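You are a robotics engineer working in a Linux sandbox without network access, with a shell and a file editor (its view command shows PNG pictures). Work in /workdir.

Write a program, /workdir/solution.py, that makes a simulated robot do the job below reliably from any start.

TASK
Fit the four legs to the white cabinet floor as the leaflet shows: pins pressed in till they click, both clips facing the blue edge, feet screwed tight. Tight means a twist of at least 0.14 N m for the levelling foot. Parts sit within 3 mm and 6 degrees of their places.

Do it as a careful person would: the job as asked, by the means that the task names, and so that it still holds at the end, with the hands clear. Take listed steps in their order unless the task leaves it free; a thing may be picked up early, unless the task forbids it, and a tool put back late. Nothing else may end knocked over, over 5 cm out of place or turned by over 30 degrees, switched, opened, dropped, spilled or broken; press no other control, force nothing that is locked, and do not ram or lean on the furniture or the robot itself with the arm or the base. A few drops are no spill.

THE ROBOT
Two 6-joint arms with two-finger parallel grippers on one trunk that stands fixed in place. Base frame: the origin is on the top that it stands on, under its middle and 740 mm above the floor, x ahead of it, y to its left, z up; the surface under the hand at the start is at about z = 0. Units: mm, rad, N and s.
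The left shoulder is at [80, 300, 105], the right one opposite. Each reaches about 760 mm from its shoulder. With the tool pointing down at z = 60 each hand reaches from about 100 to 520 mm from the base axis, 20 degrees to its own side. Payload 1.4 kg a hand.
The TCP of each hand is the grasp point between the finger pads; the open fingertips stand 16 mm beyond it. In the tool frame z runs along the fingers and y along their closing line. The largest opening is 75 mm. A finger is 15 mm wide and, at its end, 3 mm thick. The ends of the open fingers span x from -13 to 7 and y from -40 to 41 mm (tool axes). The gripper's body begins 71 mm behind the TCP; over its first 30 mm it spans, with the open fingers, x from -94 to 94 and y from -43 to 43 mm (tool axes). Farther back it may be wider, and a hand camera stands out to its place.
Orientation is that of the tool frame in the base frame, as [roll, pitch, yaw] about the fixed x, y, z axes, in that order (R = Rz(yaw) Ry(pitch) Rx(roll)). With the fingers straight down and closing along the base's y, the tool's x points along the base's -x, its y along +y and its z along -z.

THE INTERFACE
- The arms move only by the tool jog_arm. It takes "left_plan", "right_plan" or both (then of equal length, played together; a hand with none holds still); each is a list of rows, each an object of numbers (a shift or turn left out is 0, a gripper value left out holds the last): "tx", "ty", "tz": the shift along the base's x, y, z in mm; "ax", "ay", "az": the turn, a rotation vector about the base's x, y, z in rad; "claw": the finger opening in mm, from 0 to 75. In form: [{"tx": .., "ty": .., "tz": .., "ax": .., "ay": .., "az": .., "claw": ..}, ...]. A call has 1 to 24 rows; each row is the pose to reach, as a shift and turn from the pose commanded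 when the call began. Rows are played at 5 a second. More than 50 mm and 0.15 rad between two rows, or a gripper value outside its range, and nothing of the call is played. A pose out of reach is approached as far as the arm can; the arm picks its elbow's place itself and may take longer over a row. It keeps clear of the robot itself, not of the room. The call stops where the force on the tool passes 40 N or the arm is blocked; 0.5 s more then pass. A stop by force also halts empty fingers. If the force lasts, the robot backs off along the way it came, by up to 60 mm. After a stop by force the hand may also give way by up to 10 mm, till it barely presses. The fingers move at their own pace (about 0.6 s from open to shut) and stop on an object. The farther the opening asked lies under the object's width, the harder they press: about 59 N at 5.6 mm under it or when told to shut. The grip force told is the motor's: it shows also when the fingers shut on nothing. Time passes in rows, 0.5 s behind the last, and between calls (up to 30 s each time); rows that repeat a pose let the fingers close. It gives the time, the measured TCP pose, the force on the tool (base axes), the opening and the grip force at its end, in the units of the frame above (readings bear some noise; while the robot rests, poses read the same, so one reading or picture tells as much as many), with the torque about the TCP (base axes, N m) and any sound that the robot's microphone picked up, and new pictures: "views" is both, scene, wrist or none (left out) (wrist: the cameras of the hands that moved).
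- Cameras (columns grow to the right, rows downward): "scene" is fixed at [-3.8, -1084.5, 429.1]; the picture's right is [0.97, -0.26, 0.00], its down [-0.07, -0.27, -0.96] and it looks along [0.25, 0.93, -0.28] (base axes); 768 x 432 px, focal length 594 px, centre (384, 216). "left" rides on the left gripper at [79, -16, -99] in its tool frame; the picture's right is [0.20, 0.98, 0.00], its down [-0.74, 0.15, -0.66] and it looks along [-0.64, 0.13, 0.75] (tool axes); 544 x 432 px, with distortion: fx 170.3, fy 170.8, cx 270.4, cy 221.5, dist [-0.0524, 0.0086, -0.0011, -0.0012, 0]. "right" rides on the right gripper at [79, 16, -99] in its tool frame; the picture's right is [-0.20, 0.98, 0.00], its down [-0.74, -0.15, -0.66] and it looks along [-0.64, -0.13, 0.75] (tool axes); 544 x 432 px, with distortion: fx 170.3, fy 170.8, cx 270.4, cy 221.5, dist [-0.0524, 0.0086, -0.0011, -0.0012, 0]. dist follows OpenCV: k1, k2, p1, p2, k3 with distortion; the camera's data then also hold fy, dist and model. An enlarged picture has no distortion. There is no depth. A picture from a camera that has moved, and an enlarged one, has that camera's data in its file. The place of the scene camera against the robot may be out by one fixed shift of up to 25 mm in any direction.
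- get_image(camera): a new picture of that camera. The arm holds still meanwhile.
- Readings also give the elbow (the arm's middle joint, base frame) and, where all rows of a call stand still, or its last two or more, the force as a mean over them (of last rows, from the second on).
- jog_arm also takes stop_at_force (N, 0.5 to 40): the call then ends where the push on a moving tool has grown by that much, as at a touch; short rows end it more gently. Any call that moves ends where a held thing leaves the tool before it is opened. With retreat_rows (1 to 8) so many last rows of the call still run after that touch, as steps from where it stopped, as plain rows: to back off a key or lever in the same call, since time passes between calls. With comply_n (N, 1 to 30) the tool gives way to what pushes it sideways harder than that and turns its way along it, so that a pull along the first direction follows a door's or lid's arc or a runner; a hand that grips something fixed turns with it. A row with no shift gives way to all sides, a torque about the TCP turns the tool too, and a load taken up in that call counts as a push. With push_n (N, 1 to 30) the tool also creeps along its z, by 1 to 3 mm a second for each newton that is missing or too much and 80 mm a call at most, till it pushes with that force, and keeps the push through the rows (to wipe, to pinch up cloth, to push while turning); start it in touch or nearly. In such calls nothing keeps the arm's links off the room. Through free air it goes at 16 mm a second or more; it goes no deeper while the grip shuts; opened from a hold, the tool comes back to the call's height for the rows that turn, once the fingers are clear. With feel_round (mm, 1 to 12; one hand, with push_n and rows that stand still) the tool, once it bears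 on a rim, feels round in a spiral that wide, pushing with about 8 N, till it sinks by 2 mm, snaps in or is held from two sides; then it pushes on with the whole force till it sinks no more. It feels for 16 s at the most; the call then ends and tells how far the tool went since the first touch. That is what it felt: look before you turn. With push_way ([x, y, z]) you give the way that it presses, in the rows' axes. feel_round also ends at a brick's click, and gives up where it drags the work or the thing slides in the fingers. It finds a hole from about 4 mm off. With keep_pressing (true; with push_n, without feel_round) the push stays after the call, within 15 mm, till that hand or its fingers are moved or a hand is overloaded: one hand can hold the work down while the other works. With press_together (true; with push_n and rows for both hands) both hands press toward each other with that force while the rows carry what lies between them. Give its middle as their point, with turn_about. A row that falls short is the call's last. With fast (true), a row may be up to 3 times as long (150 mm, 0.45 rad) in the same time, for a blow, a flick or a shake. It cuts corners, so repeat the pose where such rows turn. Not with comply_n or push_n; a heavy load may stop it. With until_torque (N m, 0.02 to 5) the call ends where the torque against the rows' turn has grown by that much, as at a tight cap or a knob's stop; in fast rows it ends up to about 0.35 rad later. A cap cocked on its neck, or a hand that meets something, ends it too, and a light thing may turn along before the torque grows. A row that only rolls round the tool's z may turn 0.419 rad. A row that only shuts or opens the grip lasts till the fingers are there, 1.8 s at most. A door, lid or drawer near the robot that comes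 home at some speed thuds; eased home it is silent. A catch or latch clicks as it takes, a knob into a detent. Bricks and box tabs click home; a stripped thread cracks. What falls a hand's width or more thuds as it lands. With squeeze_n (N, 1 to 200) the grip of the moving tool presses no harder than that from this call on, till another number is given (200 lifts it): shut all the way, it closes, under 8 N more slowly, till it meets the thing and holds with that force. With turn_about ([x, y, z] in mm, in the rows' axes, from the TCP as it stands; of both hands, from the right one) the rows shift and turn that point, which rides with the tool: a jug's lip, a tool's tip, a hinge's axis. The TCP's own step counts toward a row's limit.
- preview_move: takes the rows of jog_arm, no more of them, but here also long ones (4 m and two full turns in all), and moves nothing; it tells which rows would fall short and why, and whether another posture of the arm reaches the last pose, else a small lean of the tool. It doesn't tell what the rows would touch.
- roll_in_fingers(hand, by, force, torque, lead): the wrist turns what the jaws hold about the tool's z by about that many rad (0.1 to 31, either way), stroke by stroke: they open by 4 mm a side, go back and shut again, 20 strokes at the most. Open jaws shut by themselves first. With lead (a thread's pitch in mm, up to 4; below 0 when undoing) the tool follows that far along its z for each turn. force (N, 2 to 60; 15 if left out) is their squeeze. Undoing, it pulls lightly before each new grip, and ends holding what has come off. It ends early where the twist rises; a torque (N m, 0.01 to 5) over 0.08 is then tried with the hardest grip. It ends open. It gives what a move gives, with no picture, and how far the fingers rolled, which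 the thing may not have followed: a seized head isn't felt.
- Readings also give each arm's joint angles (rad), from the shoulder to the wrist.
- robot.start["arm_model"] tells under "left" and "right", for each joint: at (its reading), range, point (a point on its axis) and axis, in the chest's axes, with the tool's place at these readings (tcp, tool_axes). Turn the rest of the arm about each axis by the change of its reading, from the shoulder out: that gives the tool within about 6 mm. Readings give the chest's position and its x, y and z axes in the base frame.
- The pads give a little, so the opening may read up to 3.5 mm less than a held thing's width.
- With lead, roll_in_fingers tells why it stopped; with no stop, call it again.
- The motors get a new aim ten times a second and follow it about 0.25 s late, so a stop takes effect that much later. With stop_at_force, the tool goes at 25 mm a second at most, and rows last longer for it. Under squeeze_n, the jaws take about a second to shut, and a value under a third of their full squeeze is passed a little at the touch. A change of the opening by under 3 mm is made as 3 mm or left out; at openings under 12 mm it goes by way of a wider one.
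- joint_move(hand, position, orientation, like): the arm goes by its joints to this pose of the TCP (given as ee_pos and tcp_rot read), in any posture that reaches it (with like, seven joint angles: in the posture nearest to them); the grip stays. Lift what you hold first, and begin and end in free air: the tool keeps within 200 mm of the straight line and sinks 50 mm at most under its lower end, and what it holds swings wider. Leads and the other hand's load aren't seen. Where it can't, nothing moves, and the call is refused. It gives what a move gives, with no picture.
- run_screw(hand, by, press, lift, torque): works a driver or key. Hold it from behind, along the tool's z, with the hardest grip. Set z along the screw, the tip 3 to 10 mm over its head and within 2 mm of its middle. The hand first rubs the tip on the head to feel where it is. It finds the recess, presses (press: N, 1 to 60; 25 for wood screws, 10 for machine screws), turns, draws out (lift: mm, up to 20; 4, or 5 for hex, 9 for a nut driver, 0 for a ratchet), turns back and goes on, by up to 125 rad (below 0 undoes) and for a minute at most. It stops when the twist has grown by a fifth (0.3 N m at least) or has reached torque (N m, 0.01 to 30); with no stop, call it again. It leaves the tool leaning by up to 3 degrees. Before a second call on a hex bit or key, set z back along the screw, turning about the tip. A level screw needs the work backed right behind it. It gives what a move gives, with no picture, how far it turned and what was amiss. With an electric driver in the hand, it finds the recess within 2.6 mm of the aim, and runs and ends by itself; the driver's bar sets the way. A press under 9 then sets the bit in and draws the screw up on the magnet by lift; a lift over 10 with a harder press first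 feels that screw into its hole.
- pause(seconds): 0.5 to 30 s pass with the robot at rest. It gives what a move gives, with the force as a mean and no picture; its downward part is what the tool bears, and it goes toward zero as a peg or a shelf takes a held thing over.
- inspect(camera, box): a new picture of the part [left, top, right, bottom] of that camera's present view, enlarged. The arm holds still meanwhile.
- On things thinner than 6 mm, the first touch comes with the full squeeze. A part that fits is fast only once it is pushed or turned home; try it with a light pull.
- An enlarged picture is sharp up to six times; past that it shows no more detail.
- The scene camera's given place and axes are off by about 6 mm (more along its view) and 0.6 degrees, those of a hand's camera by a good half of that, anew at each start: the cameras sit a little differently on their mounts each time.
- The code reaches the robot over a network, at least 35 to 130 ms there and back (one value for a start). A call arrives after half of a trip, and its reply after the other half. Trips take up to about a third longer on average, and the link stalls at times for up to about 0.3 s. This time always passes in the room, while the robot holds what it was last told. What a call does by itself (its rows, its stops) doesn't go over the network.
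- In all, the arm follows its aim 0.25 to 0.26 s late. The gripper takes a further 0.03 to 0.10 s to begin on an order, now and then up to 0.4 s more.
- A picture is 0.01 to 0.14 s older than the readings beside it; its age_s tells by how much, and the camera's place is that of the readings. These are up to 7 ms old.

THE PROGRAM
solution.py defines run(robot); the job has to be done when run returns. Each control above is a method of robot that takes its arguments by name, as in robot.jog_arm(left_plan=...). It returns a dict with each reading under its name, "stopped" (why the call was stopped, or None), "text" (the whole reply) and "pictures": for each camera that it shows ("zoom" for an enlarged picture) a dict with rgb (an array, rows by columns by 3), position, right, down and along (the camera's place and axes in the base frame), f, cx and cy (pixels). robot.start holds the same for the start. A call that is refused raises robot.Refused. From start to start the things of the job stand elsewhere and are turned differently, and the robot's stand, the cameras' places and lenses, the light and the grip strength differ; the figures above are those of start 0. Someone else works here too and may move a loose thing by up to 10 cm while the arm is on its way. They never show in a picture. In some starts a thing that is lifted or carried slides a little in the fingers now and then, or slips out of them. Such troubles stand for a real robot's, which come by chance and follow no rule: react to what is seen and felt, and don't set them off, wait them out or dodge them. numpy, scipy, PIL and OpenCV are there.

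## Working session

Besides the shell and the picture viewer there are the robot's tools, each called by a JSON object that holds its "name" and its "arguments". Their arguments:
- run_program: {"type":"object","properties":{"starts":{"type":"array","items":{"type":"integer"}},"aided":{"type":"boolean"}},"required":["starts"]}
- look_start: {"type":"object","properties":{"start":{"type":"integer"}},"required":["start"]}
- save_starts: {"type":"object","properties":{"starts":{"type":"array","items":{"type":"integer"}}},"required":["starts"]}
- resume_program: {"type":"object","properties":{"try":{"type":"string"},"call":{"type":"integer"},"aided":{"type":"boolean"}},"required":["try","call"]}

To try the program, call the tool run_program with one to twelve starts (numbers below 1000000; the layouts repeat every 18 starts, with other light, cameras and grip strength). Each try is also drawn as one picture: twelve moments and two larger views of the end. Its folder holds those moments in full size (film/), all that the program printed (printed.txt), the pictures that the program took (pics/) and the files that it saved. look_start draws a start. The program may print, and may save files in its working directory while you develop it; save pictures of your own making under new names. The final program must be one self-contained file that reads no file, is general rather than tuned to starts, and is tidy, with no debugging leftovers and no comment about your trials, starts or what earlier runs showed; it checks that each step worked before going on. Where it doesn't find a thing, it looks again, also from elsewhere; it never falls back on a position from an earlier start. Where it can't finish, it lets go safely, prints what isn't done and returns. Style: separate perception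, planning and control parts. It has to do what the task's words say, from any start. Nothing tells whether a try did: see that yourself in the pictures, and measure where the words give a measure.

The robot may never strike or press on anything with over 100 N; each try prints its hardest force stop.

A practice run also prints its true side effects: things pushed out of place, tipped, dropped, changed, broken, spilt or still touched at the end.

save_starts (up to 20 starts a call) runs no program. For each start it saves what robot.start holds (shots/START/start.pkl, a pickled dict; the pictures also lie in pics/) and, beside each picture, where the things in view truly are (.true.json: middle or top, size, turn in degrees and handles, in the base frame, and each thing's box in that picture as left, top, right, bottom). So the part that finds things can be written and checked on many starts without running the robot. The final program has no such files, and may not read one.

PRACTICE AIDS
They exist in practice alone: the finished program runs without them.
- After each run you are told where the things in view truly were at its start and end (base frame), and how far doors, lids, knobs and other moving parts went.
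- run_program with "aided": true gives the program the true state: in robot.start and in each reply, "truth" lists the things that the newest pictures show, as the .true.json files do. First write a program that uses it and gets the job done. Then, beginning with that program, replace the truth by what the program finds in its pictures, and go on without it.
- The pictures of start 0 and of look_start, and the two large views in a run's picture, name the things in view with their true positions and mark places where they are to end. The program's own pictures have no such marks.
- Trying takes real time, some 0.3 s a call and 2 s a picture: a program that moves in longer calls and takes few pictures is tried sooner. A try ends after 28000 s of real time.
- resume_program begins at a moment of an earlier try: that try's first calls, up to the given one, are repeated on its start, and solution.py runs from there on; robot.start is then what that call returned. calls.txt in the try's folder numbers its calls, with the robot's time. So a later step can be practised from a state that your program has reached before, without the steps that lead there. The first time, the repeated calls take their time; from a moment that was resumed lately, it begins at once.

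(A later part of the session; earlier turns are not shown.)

```bash
cd /workdir && for n in 109 111 113 124; do echo "=== $n"; grep -v "^ *~\|^ *v[0-9]\|^ *->\|fingers" runs/026_start$n/out.txt | grep -n "calibrate \(left\|right\)\|misfit\|carry_out\|SETBACK\|take_stock\|TRUTH" | cut -c1-170 | awk '/calibrate [0-9]/{l=$0;next} {if(l)print l;l="";print}' | head -22; done
```

```text
=== 109
3: calibrate left [ 0.8  1.6  0.  -0.8] [c2 t6 r11]
11:  calibrate 8 [252.  297.4   0. ]y-1 misfit 1.3
12:carry_out fit socket 3 [c21 t34 r113]
14: take_stock  [c21 t34 r113]
53:     SETBACK there is no free way
76:carry_out fit socket 2 [c86 t120 r373]
77: take_stock  [c86 t120 r373]
88:carry_out fit socket 1 [c108 t154 r469]
89: take_stock  [c108 t154 r469]
100:carry_out fit socket 0 [c131 t187 r560]
101: take_stock  [c131 t187 r560]
112:carry_out fit pin 3 [c156 t227 r667]
114: take_stock  [c156 t227 r667]
119:  SETBACK there is no free way
121:  TRUTH socket[347,214,25]t0y138 tube[303,545,40]t0y-83 clip[212,120,7]t0y-99 socket[347,385,25]t0y-139 tube[321,601,40]t0y-92 clip[217,34,7]t0y-102 socket[178,385,25
122: take_stock  [c159 t233 r689]
126:   SETBACK there is no free way
128:  TRUTH socket[347,214,25]t0y138 tube[303,545,40]t0y-83 clip[212,120,7]t0y-99 socket[347,385,25]t0y-139 tube[321,601,40]t0y-92 clip[217,34,7]t0y-102 socket[178,385,25
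129: take_stock  [c160 t233 r700]
133:   SETBACK there is no free way
135:  TRUTH socket[347,214,25]t0y138 tube[303,545,40]t0y-83 clip[212,120,7]t0y-99 socket[347,385,25]t0y-139 tube[321,601,40]t0y-92 clip[217,34,7]t0y-102 socket[178,385,25
136: take_stock  [c161 t233 r709]
=== 111
3: calibrate left [ 0.8  1.6  0.  -0.8] [c2 t6 r14]
11:  calibrate 8 [310.8 375.7   0. ]y0 misfit 1.1
12:carry_out fit socket 3 [c21 t35 r103]
14: take_stock  [c21 t35 r103]
62:     SETBACK a place can't be looked at
66:     SETBACK a place can't be looked at
70:     SETBACK a place can't be looked at
74:     SETBACK a place can't be looked at
81:  SETBACK a socket is gone from its place
83:  TRUTH socket[156,602,19]t32y-106 tube[373,572,40]t0y-69 clip[285,158,7]t0y-72 socket[218,617,18]t0y-82 tube[376,638,40]t0y-113 clip[268,28,7]t0y-69 socket[293,563,18
84: take_stock  [c66 t85 r269]
94:     SETBACK a place can't be looked at
103:     SETBACK a place can't be looked at
113:     SETBACK a place can't be looked at
129:     SETBACK a place can't be looked at
136:     SETBACK a place can't be looked at
140:     SETBACK a place can't be looked at
159:     SETBACK a place can't be looked at
163:     SETBACK a place can't be looked at
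167:     SETBACK a place can't be looked at
171:     SETBACK a place can't be looked at
181:     SETBACK a place can't be looked at
=== 113
3: calibrate left [ 0.8  1.6  0.  -0.8] [c2 t6 r14]
9:  calibrate 6 [263.8  69.    0. ]y4 misfit 1.6
10: calibrate right [-0.7  0.   0.8] [c21 t33 r107]
16:  calibrate 6 [263.8  69.    0. ]y4 misfit 2.8
17:carry_out fit socket 3 [c38 t60 r185]
19: take_stock  [c38 t60 r185]
69:     SETBACK there is no free way
82:     SETBACK a place can't be looked at
98:     SETBACK there is no free way
105:     SETBACK a place can't be looked at
127:     SETBACK there is no free way
335:carry_out fit socket 2 [c396 t837 r1761]
336: take_stock  [c396 t837 r1761]
599:carry_out fit socket 1 [c710 t1602 r3207]
600: take_stock  [c710 t1602 r3207]
870:carry_out fit socket 0 [c1056 t2477 r4796]
871: take_stock  [c1056 t2477 r4796]
1136:carry_out fit pin 3 [c1403 t3340 r6312]
1138: take_stock  [c1403 t3340 r6312]
1397:carry_out fit pin 2 [c1741 t4222 r7655]
1398: SETBACK enough
=== 124
3: calibrate left [ 0.8  1.6  0.  -0.8] [c2 t6 r9]
9:  calibrate 6 [320.3  66.5   0. ]y6 misfit 2.5
10: calibrate right [-0.7  0.   0.8] [c21 t33 r90]
16:  calibrate 6 [320.3  66.6   0. ]y6 misfit 1.6
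17:carry_out fit socket 3 [c38 t60 r178]
19: take_stock  [c38 t60 r178]
325:carry_out fit socket 2 [c379 t752 r1685]
326: take_stock  [c379 t752 r1685]
599:carry_out fit socket 1 [c699 t1532 r3185]
600: take_stock  [c699 t1532 r3185]
871:carry_out fit socket 0 [c1014 t2332 r4671]
872: take_stock  [c1014 t2332 r4671]
1140:carry_out fit pin 3 [c1354 t3221 r6247]
1142: take_stock  [c1354 t3221 r6248]
1411:carry_out fit pin 2 [c1685 t4101 r7623]
1412: SETBACK enough
```

```bash
cd /workdir; ls; wc -l src/*
```

```text
all.py
an1.py
an10.py
an2.py
an3.py
an4.py
an5.py
an6.py
an7.py
an8.py
an9.py
build.sh
cal.pkl
cal2.pkl
ed.py
exp.py
exp_head.py
exp_leg.py
exp_old1.py
fit1.pkl
kin.py
lib0.py
m18.sh
mkx.sh
mock.py
mont.py
old
pics
plot.py
runs
shots
showlog.py
solution.py
src
start0
sv.py
t1.py
t2.py
t3.py
t4.py
t5.py
t6.py
t7.py
t8.py
t9.py
tmp
tools.py
vis0.py
x1.py
  228 src/10_geometry.py
  236 src/20_shapes.py
  296 src/30_vision.py
  130 src/40_scene.py
  300 src/50_planning.py
  141 src/60_control.py
  510 src/70_job.py
  142 src/dev.py
 1983 total
```

```bash
cd /workdir; cat src/10_geometry.py src/20_shapes.py
```

```text
"""Fit four legs to a cabinet floor: sockets, pins, tubes, toe kick clips and levelling feet."""

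import copy
import itertools
from dataclasses import dataclass

import cv2
import numpy as np
from scipy.ndimage import distance_transform_edt, gaussian_filter1d
from scipy.sparse.csgraph import dijkstra
from scipy.spatial.transform import Rotation

# ======================================================================================
# Geometry
# ======================================================================================

UP = np.array([0.0, 0.0, 1.0])
TOOL_DOWN = np.diag([-1.0, 1.0, -1.0])
LEVER = 200.0  # mm per rad, to weigh turns against shifts


def turn(vector):
    return Rotation.from_rotvec(vector).as_matrix()


def turn_vector(matrix):
    return Rotation.from_matrix(matrix).as_rotvec()


def pose(rotation=np.eye(3), position=(0.0, 0.0, 0.0)):
    rotation, position = np.asarray(rotation, float), np.asarray(position, float)
    out = np.zeros(np.broadcast_shapes(rotation.shape[:-2], position.shape[:-1]) + (4, 4))
    out[..., :3, :3], out[..., :3, 3], out[..., 3, 3] = rotation, position, 1.0
    return out


def upright(position, yaw=0.0):
    return pose(turn(np.multiply.outer(yaw, UP)), position)


def shifted(frame, shift):
    return pose(frame[..., :3, :3], frame[..., :3, 3] + np.asarray(shift, float))


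def nudged(frame, step):
    """The frame shifted by step[:3] and turned about its origin by step[3:] / LEVER."""
    return pose(turn(step[3:] / LEVER) @ frame[:3, :3], frame[:3, 3] + step[:3])


def difference(a, b):
    """The step that nudges frame b onto frame a."""
    spin = turn_vector(a[..., :3, :3] @ np.swapaxes(b[..., :3, :3], -1, -2))
    return np.concatenate([a[..., :3, 3] - b[..., :3, 3], LEVER * spin], -1)


def carry(frame, points):
    return points @ np.swapaxes(frame[..., :3, :3], -1, -2) + frame[..., None, :3, 3]


def inverse(frame):
    return np.linalg.inv(frame)


def length(vectors):
    return np.linalg.norm(vectors, axis=-1)


def unit(vectors):
    return vectors / (length(vectors)[..., None] + 1e-12)


def gap_to_segment(points, start, end):
    run = end - start
    along = np.clip(((points - start) * run).sum(-1) / (run * run).sum(-1), 0, 1)
    return length(points - start - along[..., None] * run)


def orthonormal(matrix):
    u, _, v = np.linalg.svd(matrix)
    return u @ v


def yaw_of(frame):
    return np.arctan2(frame[1, 0] - frame[0, 1], frame[0, 0] + frame[1, 1])


def tilt_of(frame):
    return np.degrees(np.arccos(np.clip(frame[2, 2], -1, 1)))


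def wrapped(angle):
    return (angle + np.pi) % (2 * np.pi) - np.pi


def hand_axes(yaw, lean=0.0):
    """Fingers down, closing level; a positive lean swings the wrist toward the camera's side."""
    yaw, lean = np.broadcast_arrays(yaw, lean)
    return Rotation.from_euler("ZY", np.stack([yaw, -lean], -1)).as_matrix() @ TOOL_DOWN


def gauss_newton(residual, x, rounds, step=1e-3):
    for _ in range(rounds):
        r = residual(x)
        jacobian = np.stack([(residual(x + step * e) - r) / step for e in np.eye(len(x))], 1)
        x = x - np.linalg.lstsq(jacobian, r, rcond=None)[0]
    return x


class Kinematics:
    """One arm's chain, with the corrections that turn its readings into true poses."""

    JOINTS = [0, 1, 3, 4, 5, 6]
    STIFFNESS = np.array([80.0, 80, 80, 10, 10, 10])  # N m per rad
    # Joint offsets, sag per N m, camera mount, stand: expected values and their spread.
    EXPECTED = np.array([0, 0.5, 1.1, 0, 0, 0] + [0.1, 0, 1.9, 2.2] + [0] * 6 + [0, 0, 0, 0, -2.2, 0])
    SPREAD = np.array([2.5, 1.5, 2, 10, 8, 10] + [0.1, 0.1, 0.6, 0.6] + [2.3] * 3 + [1.1] * 3
                      + [18, 10, 3, 0.8, 0.6, 0.4])

    def __init__(self, start, side):
        model, chest = start["arm_model"][side], np.array(start["chest position"], float)
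        self.sign = 1.0 if side == "left" else -1.0
        self.home = np.array(model["at"])[self.JOINTS]
        self.limits = np.array(model["range"])[self.JOINTS]
        self.points = np.array(model["point"])[self.JOINTS] + chest
        self.axes = unit(np.array(model["axis"])[self.JOINTS])
        self.tool = pose(orthonormal(np.array(model["tool_axes"]).T), np.array(model["tcp"]) + chest)
        self.base = self.points[0, :2]
        self.cross = np.cross(self.axes[:, None], np.eye(3)).transpose(0, 2, 1)
        s = self.sign
        view = np.array([[0.204 * s, 0.979, 0], [-0.738, 0.153 * s, -0.657], [-0.643, 0.134 * s, 0.754]])
        self.nominal_mount = pose(orthonormal(view.T), [79, -16 * s, -99])
        self.set_errors(self.EXPECTED)

    def set_errors(self, errors):
        self.errors = errors
        self.mount = nudged(self.nominal_mount, errors[10:16])
        self.stand = nudged(pose(position=self.points[0]), errors[16:]) @ pose(position=-self.points[0])

    def links(self, q):
        """How each link is displaced from its place at the start, for joint angles q."""
        angle = (np.asarray(q) - self.home)[..., None, None]
        spin = np.eye(3) + np.sin(angle) * self.cross + (1 - np.cos(angle)) * (self.cross @ self.cross)
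        out = pose(spin, self.points - (spin @ self.points[..., None])[..., 0])
        for i in range(1, 6):
            out[..., i, :, :] = out[..., i - 1, :, :] @ out[..., i, :, :]
        return out

    def joint_lines(self, links):
        spin = links[..., :3, :3]
        return ((spin @ self.points[..., None])[..., 0] + links[..., :3, 3],
                (spin @ self.axes[..., None])[..., 0])

    def bent(self, q):
        """The angles that the joints truly stand at when they read q."""
        links = self.links(q)
        p, a = self.joint_lines(links)
        tcp = (links[..., 5, :, :] @ self.tool)[..., :3, 3]
        centres = np.stack([(p[..., 1, :] + p[..., 2, :]) / 2, (p[..., 2, :] + p[..., 3, :]) / 2,
                            p[..., 4, :], 0.7 * p[..., 5, :] + 0.3 * tcp], -2)
        borne = np.array([[1.4, 1, 0.45, 1], [0, 1, 0.45, 1], [0, 0, 0.45, 1], [0, 0, 0, 1]]) * 9.81e-3
        moment = borne @ centres - borne.sum(1)[:, None] * p[..., 1:5, :]
        out = q + self.errors[:6] / LEVER
        out[..., 1:5] += (np.cross(moment, -UP) * a[..., 1:5, :]).sum(-1) * self.errors[6:10] / LEVER
        return out

    def read_pose(self, q):
        return self.links(q)[..., 5, :, :] @ self.tool

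    def true_links(self, q):
        return self.stand @ self.links(self.bent(q))

    def true_pose(self, q):
        return self.true_links(q)[..., 5, :, :] @ self.tool

    def strain(self, q, force, point):
        """How far the joints' aim must lie beyond their reading for a point of the tool to push down with a force."""
        links = self.true_links(q)
        p, a = self.joint_lines(links)
        arms = carry(links[..., 5, :, :] @ self.tool, point[None]) - p
        return (np.cross(arms, -force * UP) * a).sum(-1) / 1000 / self.STIFFNESS

    def room(self, q):
        """How far (rad) the joints are from their ends, less a margin."""
        return np.minimum(np.minimum(q - self.limits[:, 0], self.limits[:, 1] - q).min(-1), q[..., 2] - 0.4) - 0.025

    def toward(self, q, goal):
        """One Newton step of the joints toward read poses, and by how much these were missed before."""
        links = self.links(q)
        p, a = self.joint_lines(links)
        now = links[..., 5, :, :] @ self.tool
        miss = difference(goal, now)
        jac = np.concatenate([np.cross(a, now[..., None, :3, 3] - p), LEVER * a], -1)
        step = np.linalg.solve(jac @ np.swapaxes(jac, -1, -2) + np.eye(6), jac @ miss[..., None])
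        return q + np.clip(step[..., 0], -0.2, 0.2), length(miss)

    def solve(self, targets):
        """Joint readings for true tool poses, and the room left to the joints' ends (rad; below 0 if out of reach)."""
        goal = inverse(self.stand) @ np.asarray(targets).reshape(-1, 4, 4)
        q = self._closed_form(goal)
        for _ in range(3):
            q, miss = self.toward(q, goal)
        q = 2 * q - self.bent(q)
        shape = np.shape(targets)[:-2]
        return q.reshape(shape + (6,)), np.where(miss < 1.0, self.room(q), -1.0).reshape(shape)

    def _closed_form(self, goal):
        """Elbow-up angles for a turret, three parallel joints and a two-axis wrist."""
        p, a = self.points, self.axes
        centre = p[5] + a[5] * ((p[4] - p[5]) @ a[5])
        motion = goal @ inverse(self.tool)
        wrist = carry(motion, centre[None])[:, 0]
        swing = wrapped(np.arctan2(*(wrist[:, :2] - self.base).T[::-1])
                        - np.arctan2(*(centre[:2] - self.base)[::-1]))
        axes = np.stack([a[1], a[4], np.cross(a[1], a[4])], 1)
        rest = axes.T @ turn(-swing[:, None] * UP) @ motion[:, :3, :3] @ axes
        pitch, side, roll = Rotation.from_matrix(rest).as_euler("XYZ").T

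        def flat(point):
            return np.hypot(*(point[..., :2] - self.base).T) + 1j * point[..., 2]

        upper, fore = flat(p[2]) - flat(p[1]), flat(p[3]) - flat(p[2])
        span = flat(wrist) - (flat(centre) - flat(p[3])) * np.exp(-1j * pitch) - flat(p[1])
        far = np.clip(np.abs(span), 60, abs(upper) + abs(fore) - 1)
        lift = np.arccos(np.clip((far ** 2 + abs(upper) ** 2 - abs(fore) ** 2) / (2 * far * abs(upper)), -1, 1))
        new_upper = abs(upper) * np.exp(1j * (np.angle(span) + lift))
        first, second = -np.angle(new_upper / upper), -np.angle((span - new_upper) / fore)
        return self.home + np.stack([swing * a[0, 2], first, second - first, pitch - second, side,
                                     roll * np.sign(axes[:, 2] @ a[5])], 1)


# ======================================================================================
# Shapes of the things and of the hand
# ======================================================================================

BOARD_HALF, BOARD_TOP, BLUE_FROM, HOLE_RADIUS = 135.0, 18.0, -124.25, 10.5
HOLES = np.array([[-85.0, -85, 0], [-85, 85, 0], [85, -85, 0], [85, 85, 0]])  # the first two at the blue edge
GREEN, WHITE, GREY, DARK, BLUE, YELLOW, OTHER = (1 << bit for bit in range(7))


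def ring(radius, height, count=16):
    angle = np.arange(count) * 2 * np.pi / count
    return np.stack([radius * np.cos(angle), radius * np.sin(angle), np.full(count, float(height))], 1)


def lattice(*lines):
    return np.array(list(itertools.product(*map(np.atleast_1d, lines))), float)


def box_corners(low, high):
    return lattice(*zip(low, high))


class Board:
    """The top of the cabinet floor; its blue edge lies toward -x."""

    patches = [(lattice((-112, 0, 120), (-120, 0, 120), BOARD_TOP), WHITE),
               (lattice(-131, np.linspace(-120, 120, 5), 14), BLUE),
               (np.vstack([lattice((-160, 165), (-80, 80), 0), lattice((-80, 80), (-160, 160), 0)]), GREEN | DARK)]
    hulls = [box_corners((-BOARD_HALF - 2, -BOARD_HALF, 0), (BOARD_HALF, BOARD_HALF, BOARD_TOP))]

    def __init__(self):
        along = np.linspace(-0.96, 0.96, 60)[:, None]
        middle, half = (BOARD_HALF + BLUE_FROM) / 2, (BOARD_HALF - BLUE_FROM) / 2
        sides = [((BLUE_FROM, 0), (0, BOARD_HALF), (-1, 0)), ((BOARD_HALF, 0), (0, BOARD_HALF), (1, 0)),
                 ((middle, BOARD_HALF), (half, 0), (0, 1)), ((middle, -BOARD_HALF), (half, 0), (0, -1))]
        points = [a + along * b for a, b, _ in sides] + [(hole + ring(HOLE_RADIUS, 0, 20))[:, :2] for hole in HOLES]
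        darker = [np.tile(n, (60, 1)) for _, _, n in sides] + [-ring(1, 0, 20)[:, :2] for _ in HOLES]
        self.points = np.c_[np.vstack(points), np.full(sum(map(len, points)), BOARD_TOP)]
        self.darker = np.c_[np.vstack(darker), np.zeros(len(self.points))]
        self.painted = (np.arange(len(self.points)) < 60) | (np.arange(len(self.points)) >= 240)

    def contours(self, eye):
        """Points on the edges that show from the eye, their tangents, and the way to the darker side."""
        shows = self.painted | (((eye - self.points) * self.darker).sum(1) < 0)
        return self.points[shows], np.cross(UP, self.darker[shows]), self.darker[shows]


class Hole:
    """One hole of the cabinet floor, about its own axis."""

    def contours(self, eye):
        out = ring(1, 0, 90)
        return out * HOLE_RADIUS + UP * BOARD_TOP, np.cross(UP, out), -out


class Leaflet:
    """The sheet that leans back behind the work, about the middle of its lower edge."""

    HALF, SLOPE = 210.0, 297.0 * np.array([np.sin(0.5), 0, np.cos(0.5)])
    patches = [(lattice(0, np.linspace(-200, 200, 6), 0) + SLOPE * 0.04, WHITE),
               (lattice(0, (-202, 202), 0) + SLOPE * 0.3, WHITE),
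               (lattice(-9, np.linspace(-190, 190, 6), 0), GREEN),
               (lattice((0, 25), (-220, 220), 0), GREEN | DARK)]
    hulls = [lattice(0, (-HALF, HALF), 0).repeat(2, 0) + np.outer([0, 1, 0, 1], SLOPE)]

    def contours(self, eye):
        along, side = np.linspace(0.03, 0.97, 40)[:, None], np.array([0, self.HALF, 0])
        points = np.vstack([side * (2 * along - 1), side + along * self.SLOPE, along * self.SLOPE - side])
        return (points, unit(np.repeat([side, self.SLOPE, self.SLOPE], 40, 0)),
                unit(np.repeat([-self.SLOPE, side, -side], 40, 0)))


class Turned:
    """A round part. Its section runs counter-clockwise in (radius, height); marks are changes of colour."""

    def __init__(self, section, marks=(), solids=(), plates=()):
        self.section = np.array(section, float)
        self.marks, self.solids, self.plates = marks, solids, plates
        self.radius, self.height = self.section.max(0)
        self.spacing = min(1.5, self.radius / 10)
        self.hulls = [np.vstack([ring(r, low), ring(r, high)]) for r, low, high in solids]
        self.hulls += [box_corners(*plate) for plate in plates]
        filled = np.zeros((int(self.height * 8) + 9, int(self.radius * 8) + 9), np.uint8)
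        cv2.fillPoly(filled, [np.round(self.section * 8 + 4).astype(np.int32)], 1)
        filled[:, :4] = filled[:, 4:5]
        self.filled = cv2.erode(filled, np.ones((3, 3), np.uint8)) > 0

    def contains(self, points):
        r = np.clip(np.hypot(points[..., 0], points[..., 1]) * 8 + 4.5, 0, self.filled.shape[1] - 1).astype(int)
        z = np.clip(points[..., 2] * 8 + 4.5, 0, self.filled.shape[0] - 1).astype(int)
        inside = self.filled[z, r]
        for low, high in self.plates:
            inside |= ((points > np.add(low, 0.2)) & (points < np.subtract(high, 0.2))).all(-1)
        return inside

    def hides(self, points, eye):
        steps = np.r_[0.6:6:0.6, 6:max(self.height, 2 * self.radius) * 1.3:1.5]
        return self.contains(points[:, None] + unit(eye - points)[:, None] * steps[:, None]).any(1)

    def contours(self, eye):
        v, spacing = self.section, self.spacing
        run = np.roll(v, -1, 0) - v
        normal = unit(np.c_[run[:, 1], -run[:, 0]])
        far, bearing = np.hypot(eye[0], eye[1]), np.arctan2(eye[1], eye[0])
        points, tangents = [], []
        for i, (r, z) in enumerate(v):
            (nr, nz), (pr, pz) = normal[i], normal[i - 1]
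            if r > 0:
                out = ring(1, 0, max(16, int(2 * np.pi * r / spacing)))
                toward = out @ eye - r
                faces, before = nr * toward + nz * (eye[2] - z) > 0, pr * toward + pz * (eye[2] - z) > 0
                keep = (faces != before) & (pr * nz - pz * nr > 0) | faces & before & (i in self.marks)
                points.append(out[keep] * r + UP * z)
                tangents.append(np.cross(UP, out[keep]))
            graze = (r - nz * (eye[2] - z) / nr) / max(far, 1e-6) if nr > 0.2 else 2
            count = int(np.hypot(*run[i]) / spacing)
            if abs(graze) < 1 and count > 1:
                line = v[i] + run[i] * ((np.arange(count) + 0.5) / count)[:, None]
                for angle in bearing + np.arccos(graze) * np.array([-1, 1]):
                    frame = np.array([[np.cos(angle), np.sin(angle), 0], UP])
                    points.append(line @ frame)
                    tangents.append(np.tile(unit(run[i]) @ frame, (count, 1)))
        for low, high in self.plates[:1]:
            self._plate_outline(np.array(low, float), np.array(high, float), eye, spacing, points, tangents)
        points, tangents = np.vstack(points), np.vstack(tangents)
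        shows = ~self.hides(points, eye)
        return points[shows], tangents[shows], np.zeros((shows.sum(), 3))

    @staticmethod
    def _plate_outline(low, high, eye, spacing, points, tangents):
        for axis, a, b in ((0, 1, 2), (1, 0, 2), (2, 0, 1)):
            for at_a, at_b in itertools.product((low, high), repeat=2):
                faces = [eye[k] < low[k] if at is low else eye[k] > high[k] for k, at in ((a, at_a), (b, at_b))]
                if faces[0] != faces[1]:
                    line = np.arange(low[axis] + spacing, high[axis] - spacing / 2, spacing)
                    edge = np.zeros((len(line), 3))
                    edge[:, axis], edge[:, a], edge[:, b] = line, at_a[a], at_b[b]
                    points.append(edge)
                    tangents.append(np.tile(np.eye(3)[axis], (len(line), 1)))


@dataclass(eq=False)
class Kind:
    """A kind of part. Heights are those of its lowest point, above the table."""
    name: str
    shape: Turned
    patches: list  # points of the standing part and around it, with the colours that they show
    holes: tuple  # the legs that get one
    width: float  # between the fingers
    hold: float  # where the pads take it, above its lowest point
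    clear: float  # as it just passes over the leg
    entry: float  # as it meets the mouth that it goes into
    seat: float  # when it is home
    top: float  # the opening that sets the fingertips on its top
    host: "Kind" = None
    rest: float = 0.0  # as it is laid out

    def bounds(self, margin):
        """Points around the part, a margin outside it."""
        points = np.vstack(self.shape.hulls)
        return points + margin * unit(points - UP * self.shape.height / 2)


BOARD, HOLE, LEAFLET = Board(), Hole(), Leaflet()
SOCKET = Kind(
    "socket",
    Turned([(4.3, 0), (9, 0), (10, 1), (10, 11), (28, 11), (28, 15), (27, 16), (21.6, 16), (21.6, 34.1), (20.7, 35),
            (18.3, 35), (16.5, 33.2), (16.5, 16), (6, 16), (4.3, 14.3)],
           marks=range(5, 15), solids=[(10, 0, 11), (28, 11, 16), (21.6, 16, 35)]),
    [(np.vstack([ring(19, 35, 6), ring(25, 16, 6), ring(0, 25, 1)]), DARK), (ring(35, 0, 10), GREEN | WHITE)],
    holes=(0, 1, 2, 3), width=43.2, hold=28, clear=18, entry=18, seat=7, top=36)
PIN = Kind(
    "pin",
    Turned([(0, 0), (3, 0), (4, 1), (4, 14), (8, 14), (8, 28), (8.25, 29), (8.25, 42), (8, 43), (7, 44), (0, 44)],
           marks=(9,), solids=[(4, 0, 14), (8.25, 14, 44)]),
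    [(lattice(0, 0, (20, 30, 40)), YELLOW), (ring(15, 40, 6), GREEN | WHITE | GREY | DARK | OTHER)],
    holes=(0, 1, 2, 3), width=16.5, hold=38, clear=42, entry=23, seat=9, top=0, host=SOCKET, rest=5)
TUBE = Kind(
    "tube",
    Turned([(12.4, 0), (15, 0), (16, 1), (16, 72.2), (16, 79), (15, 80), (13.6, 80), (12.4, 78.8), (12.4, 71.8)],
           marks=(3, 5, 6, 7, 8), solids=[(16, 0, 80)]),
    [(lattice(0, 0, (5, 25, 45, 60)), DARK), (ring(14, 79, 8), GREY), (ring(25, 0, 8), GREEN | WHITE)],
    holes=(0, 1, 2, 3), width=32, hold=58, clear=53, entry=42, seat=23, top=26, host=SOCKET)
CLIP = Kind(
    "clip",
    Turned([(16.6, 0.8), (20.6, 0.8), (20.6, 13.1), (16.6, 13.1)], marks=(2, 3), solids=[(20.6, 0, 14)],
           plates=[((-30, -20.8, -0.2), (-26.3, 20.8, 13)), ((-26.3, -5.5, 0.8), (-19.5, 5.5, 13))]),
    [(ring(18.6, 12, 10), GREY | DARK), (ring(4, 0, 3), GREEN | WHITE), (ring(38, 0, 8), GREEN | WHITE)],
    holes=(0, 1), width=41.2, hold=11.5, clear=103, entry=102.2, seat=41.5, top=36, host=TUBE)
FOOT = Kind(
    "foot",
    Turned([(0, 0), (10, 0), (11.5, 1.5), (11.5, 26), (24.9, 26), (24.9, 37.1), (23.9, 38.1), (20, 38.1), (20, 38.5),
            (0, 38.5)], marks=(8,), solids=[(11.5, 0, 26), (25, 26, 38.5)]),
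    [(ring(15, 38.5, 6), GREY | WHITE), (ring(24, 35, 8), DARK), (ring(33, 0, 8), GREEN | WHITE)],
    holes=(0, 1, 2, 3), width=49.8, hold=31, clear=103, entry=103, seat=78.7, top=0, host=TUBE)
KINDS = (SOCKET, PIN, TUBE, CLIP, FOOT)  # in the leaflet's order

PIN_HEAD = Turned([(0, 15)] + [(8, 15)] + PIN.shape.section[5:].tolist(), marks=(5,))  # what shows of it in a hole
TUBE_OVER_CLIP = [np.vstack([ring(16, 32), ring(16, 80)])]
CLIP_FACE = 30.0  # from the ring's axis to the outside of its plate
CLIP_PLATE = [(lattice(-28, (-18, -9, 0, 9, 18), 10), GREY | DARK), (ring(29, 4, 8)[[0, 1, 2, 6, 7]], GREEN | WHITE)]
THREAD_START, THREAD_PITCH = 88.0, 3.0  # a foot's height as its thread takes, and its travel in a turn
RACK_RADIUS, RACK_TOP = 31.0, 20.0  # the pins' rack about each pin

PAD = np.array([0.0, 0.0, 8.0])  # the middle between the finger pads, in the tool frame
FINGERTIPS = np.array([0.0, 0.0, 16.0])
# A finger by its sections in the tool frame: z, rear x, front x, thickness.
FINGER = np.array([[16, -6, 7, 3], [0, -15, 7, 6], [-20, -30, 8, 12], [-40, -56, 9, 20], [-55, -94, 10, 26],
                   [-71, -94, 10, 26]], float)


def finger_sections(gap, side):
    return np.array([[(x, side * (gap / 2 + y), z) for x in (rear, front) for y in (0, thick)]
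                     for z, rear, front, thick in FINGER])


def hand_hulls(gap):
    """Convex pieces of the hand as its own camera sees it, in the tool frame."""
    hulls = [box_corners((-94, -45, -101), (10, 45, -66)), box_corners((-74, -30, -170), (-14, 30, -101))]
    for cuts in (finger_sections(gap, -1), finger_sections(gap, 1)):
        hulls += [np.vstack(pair) for pair in zip(cuts, cuts[1:])]
    return hulls


def hand_cloud(gap, sign):
    """Balls (x, y, z, radius) in the tool frame that stand for the hand's surface."""
    points = [lattice(np.linspace(-94, 10, 6), np.linspace(-45, 45, 5), -66), lattice((-94, 10), (-45, 0, 45), -101)]
    for cuts in (finger_sections(gap, -1), finger_sections(gap, 1)):
        points += [np.linspace(a, b, 4, endpoint=False).reshape(-1, 3) for a, b in zip(cuts[:4], cuts[1:5])]
        points += [cuts[4], cuts[5]]
    points = np.vstack(points)
    balls = [(85, -16 * sign, -105, 19), (60, -10 * sign, -118, 16), (30, 0, -112, 18), (-44, 0, -130, 34),
             (-44, 0, -190, 62)]
    return np.vstack([np.c_[points, np.zeros(len(points))], balls])
```

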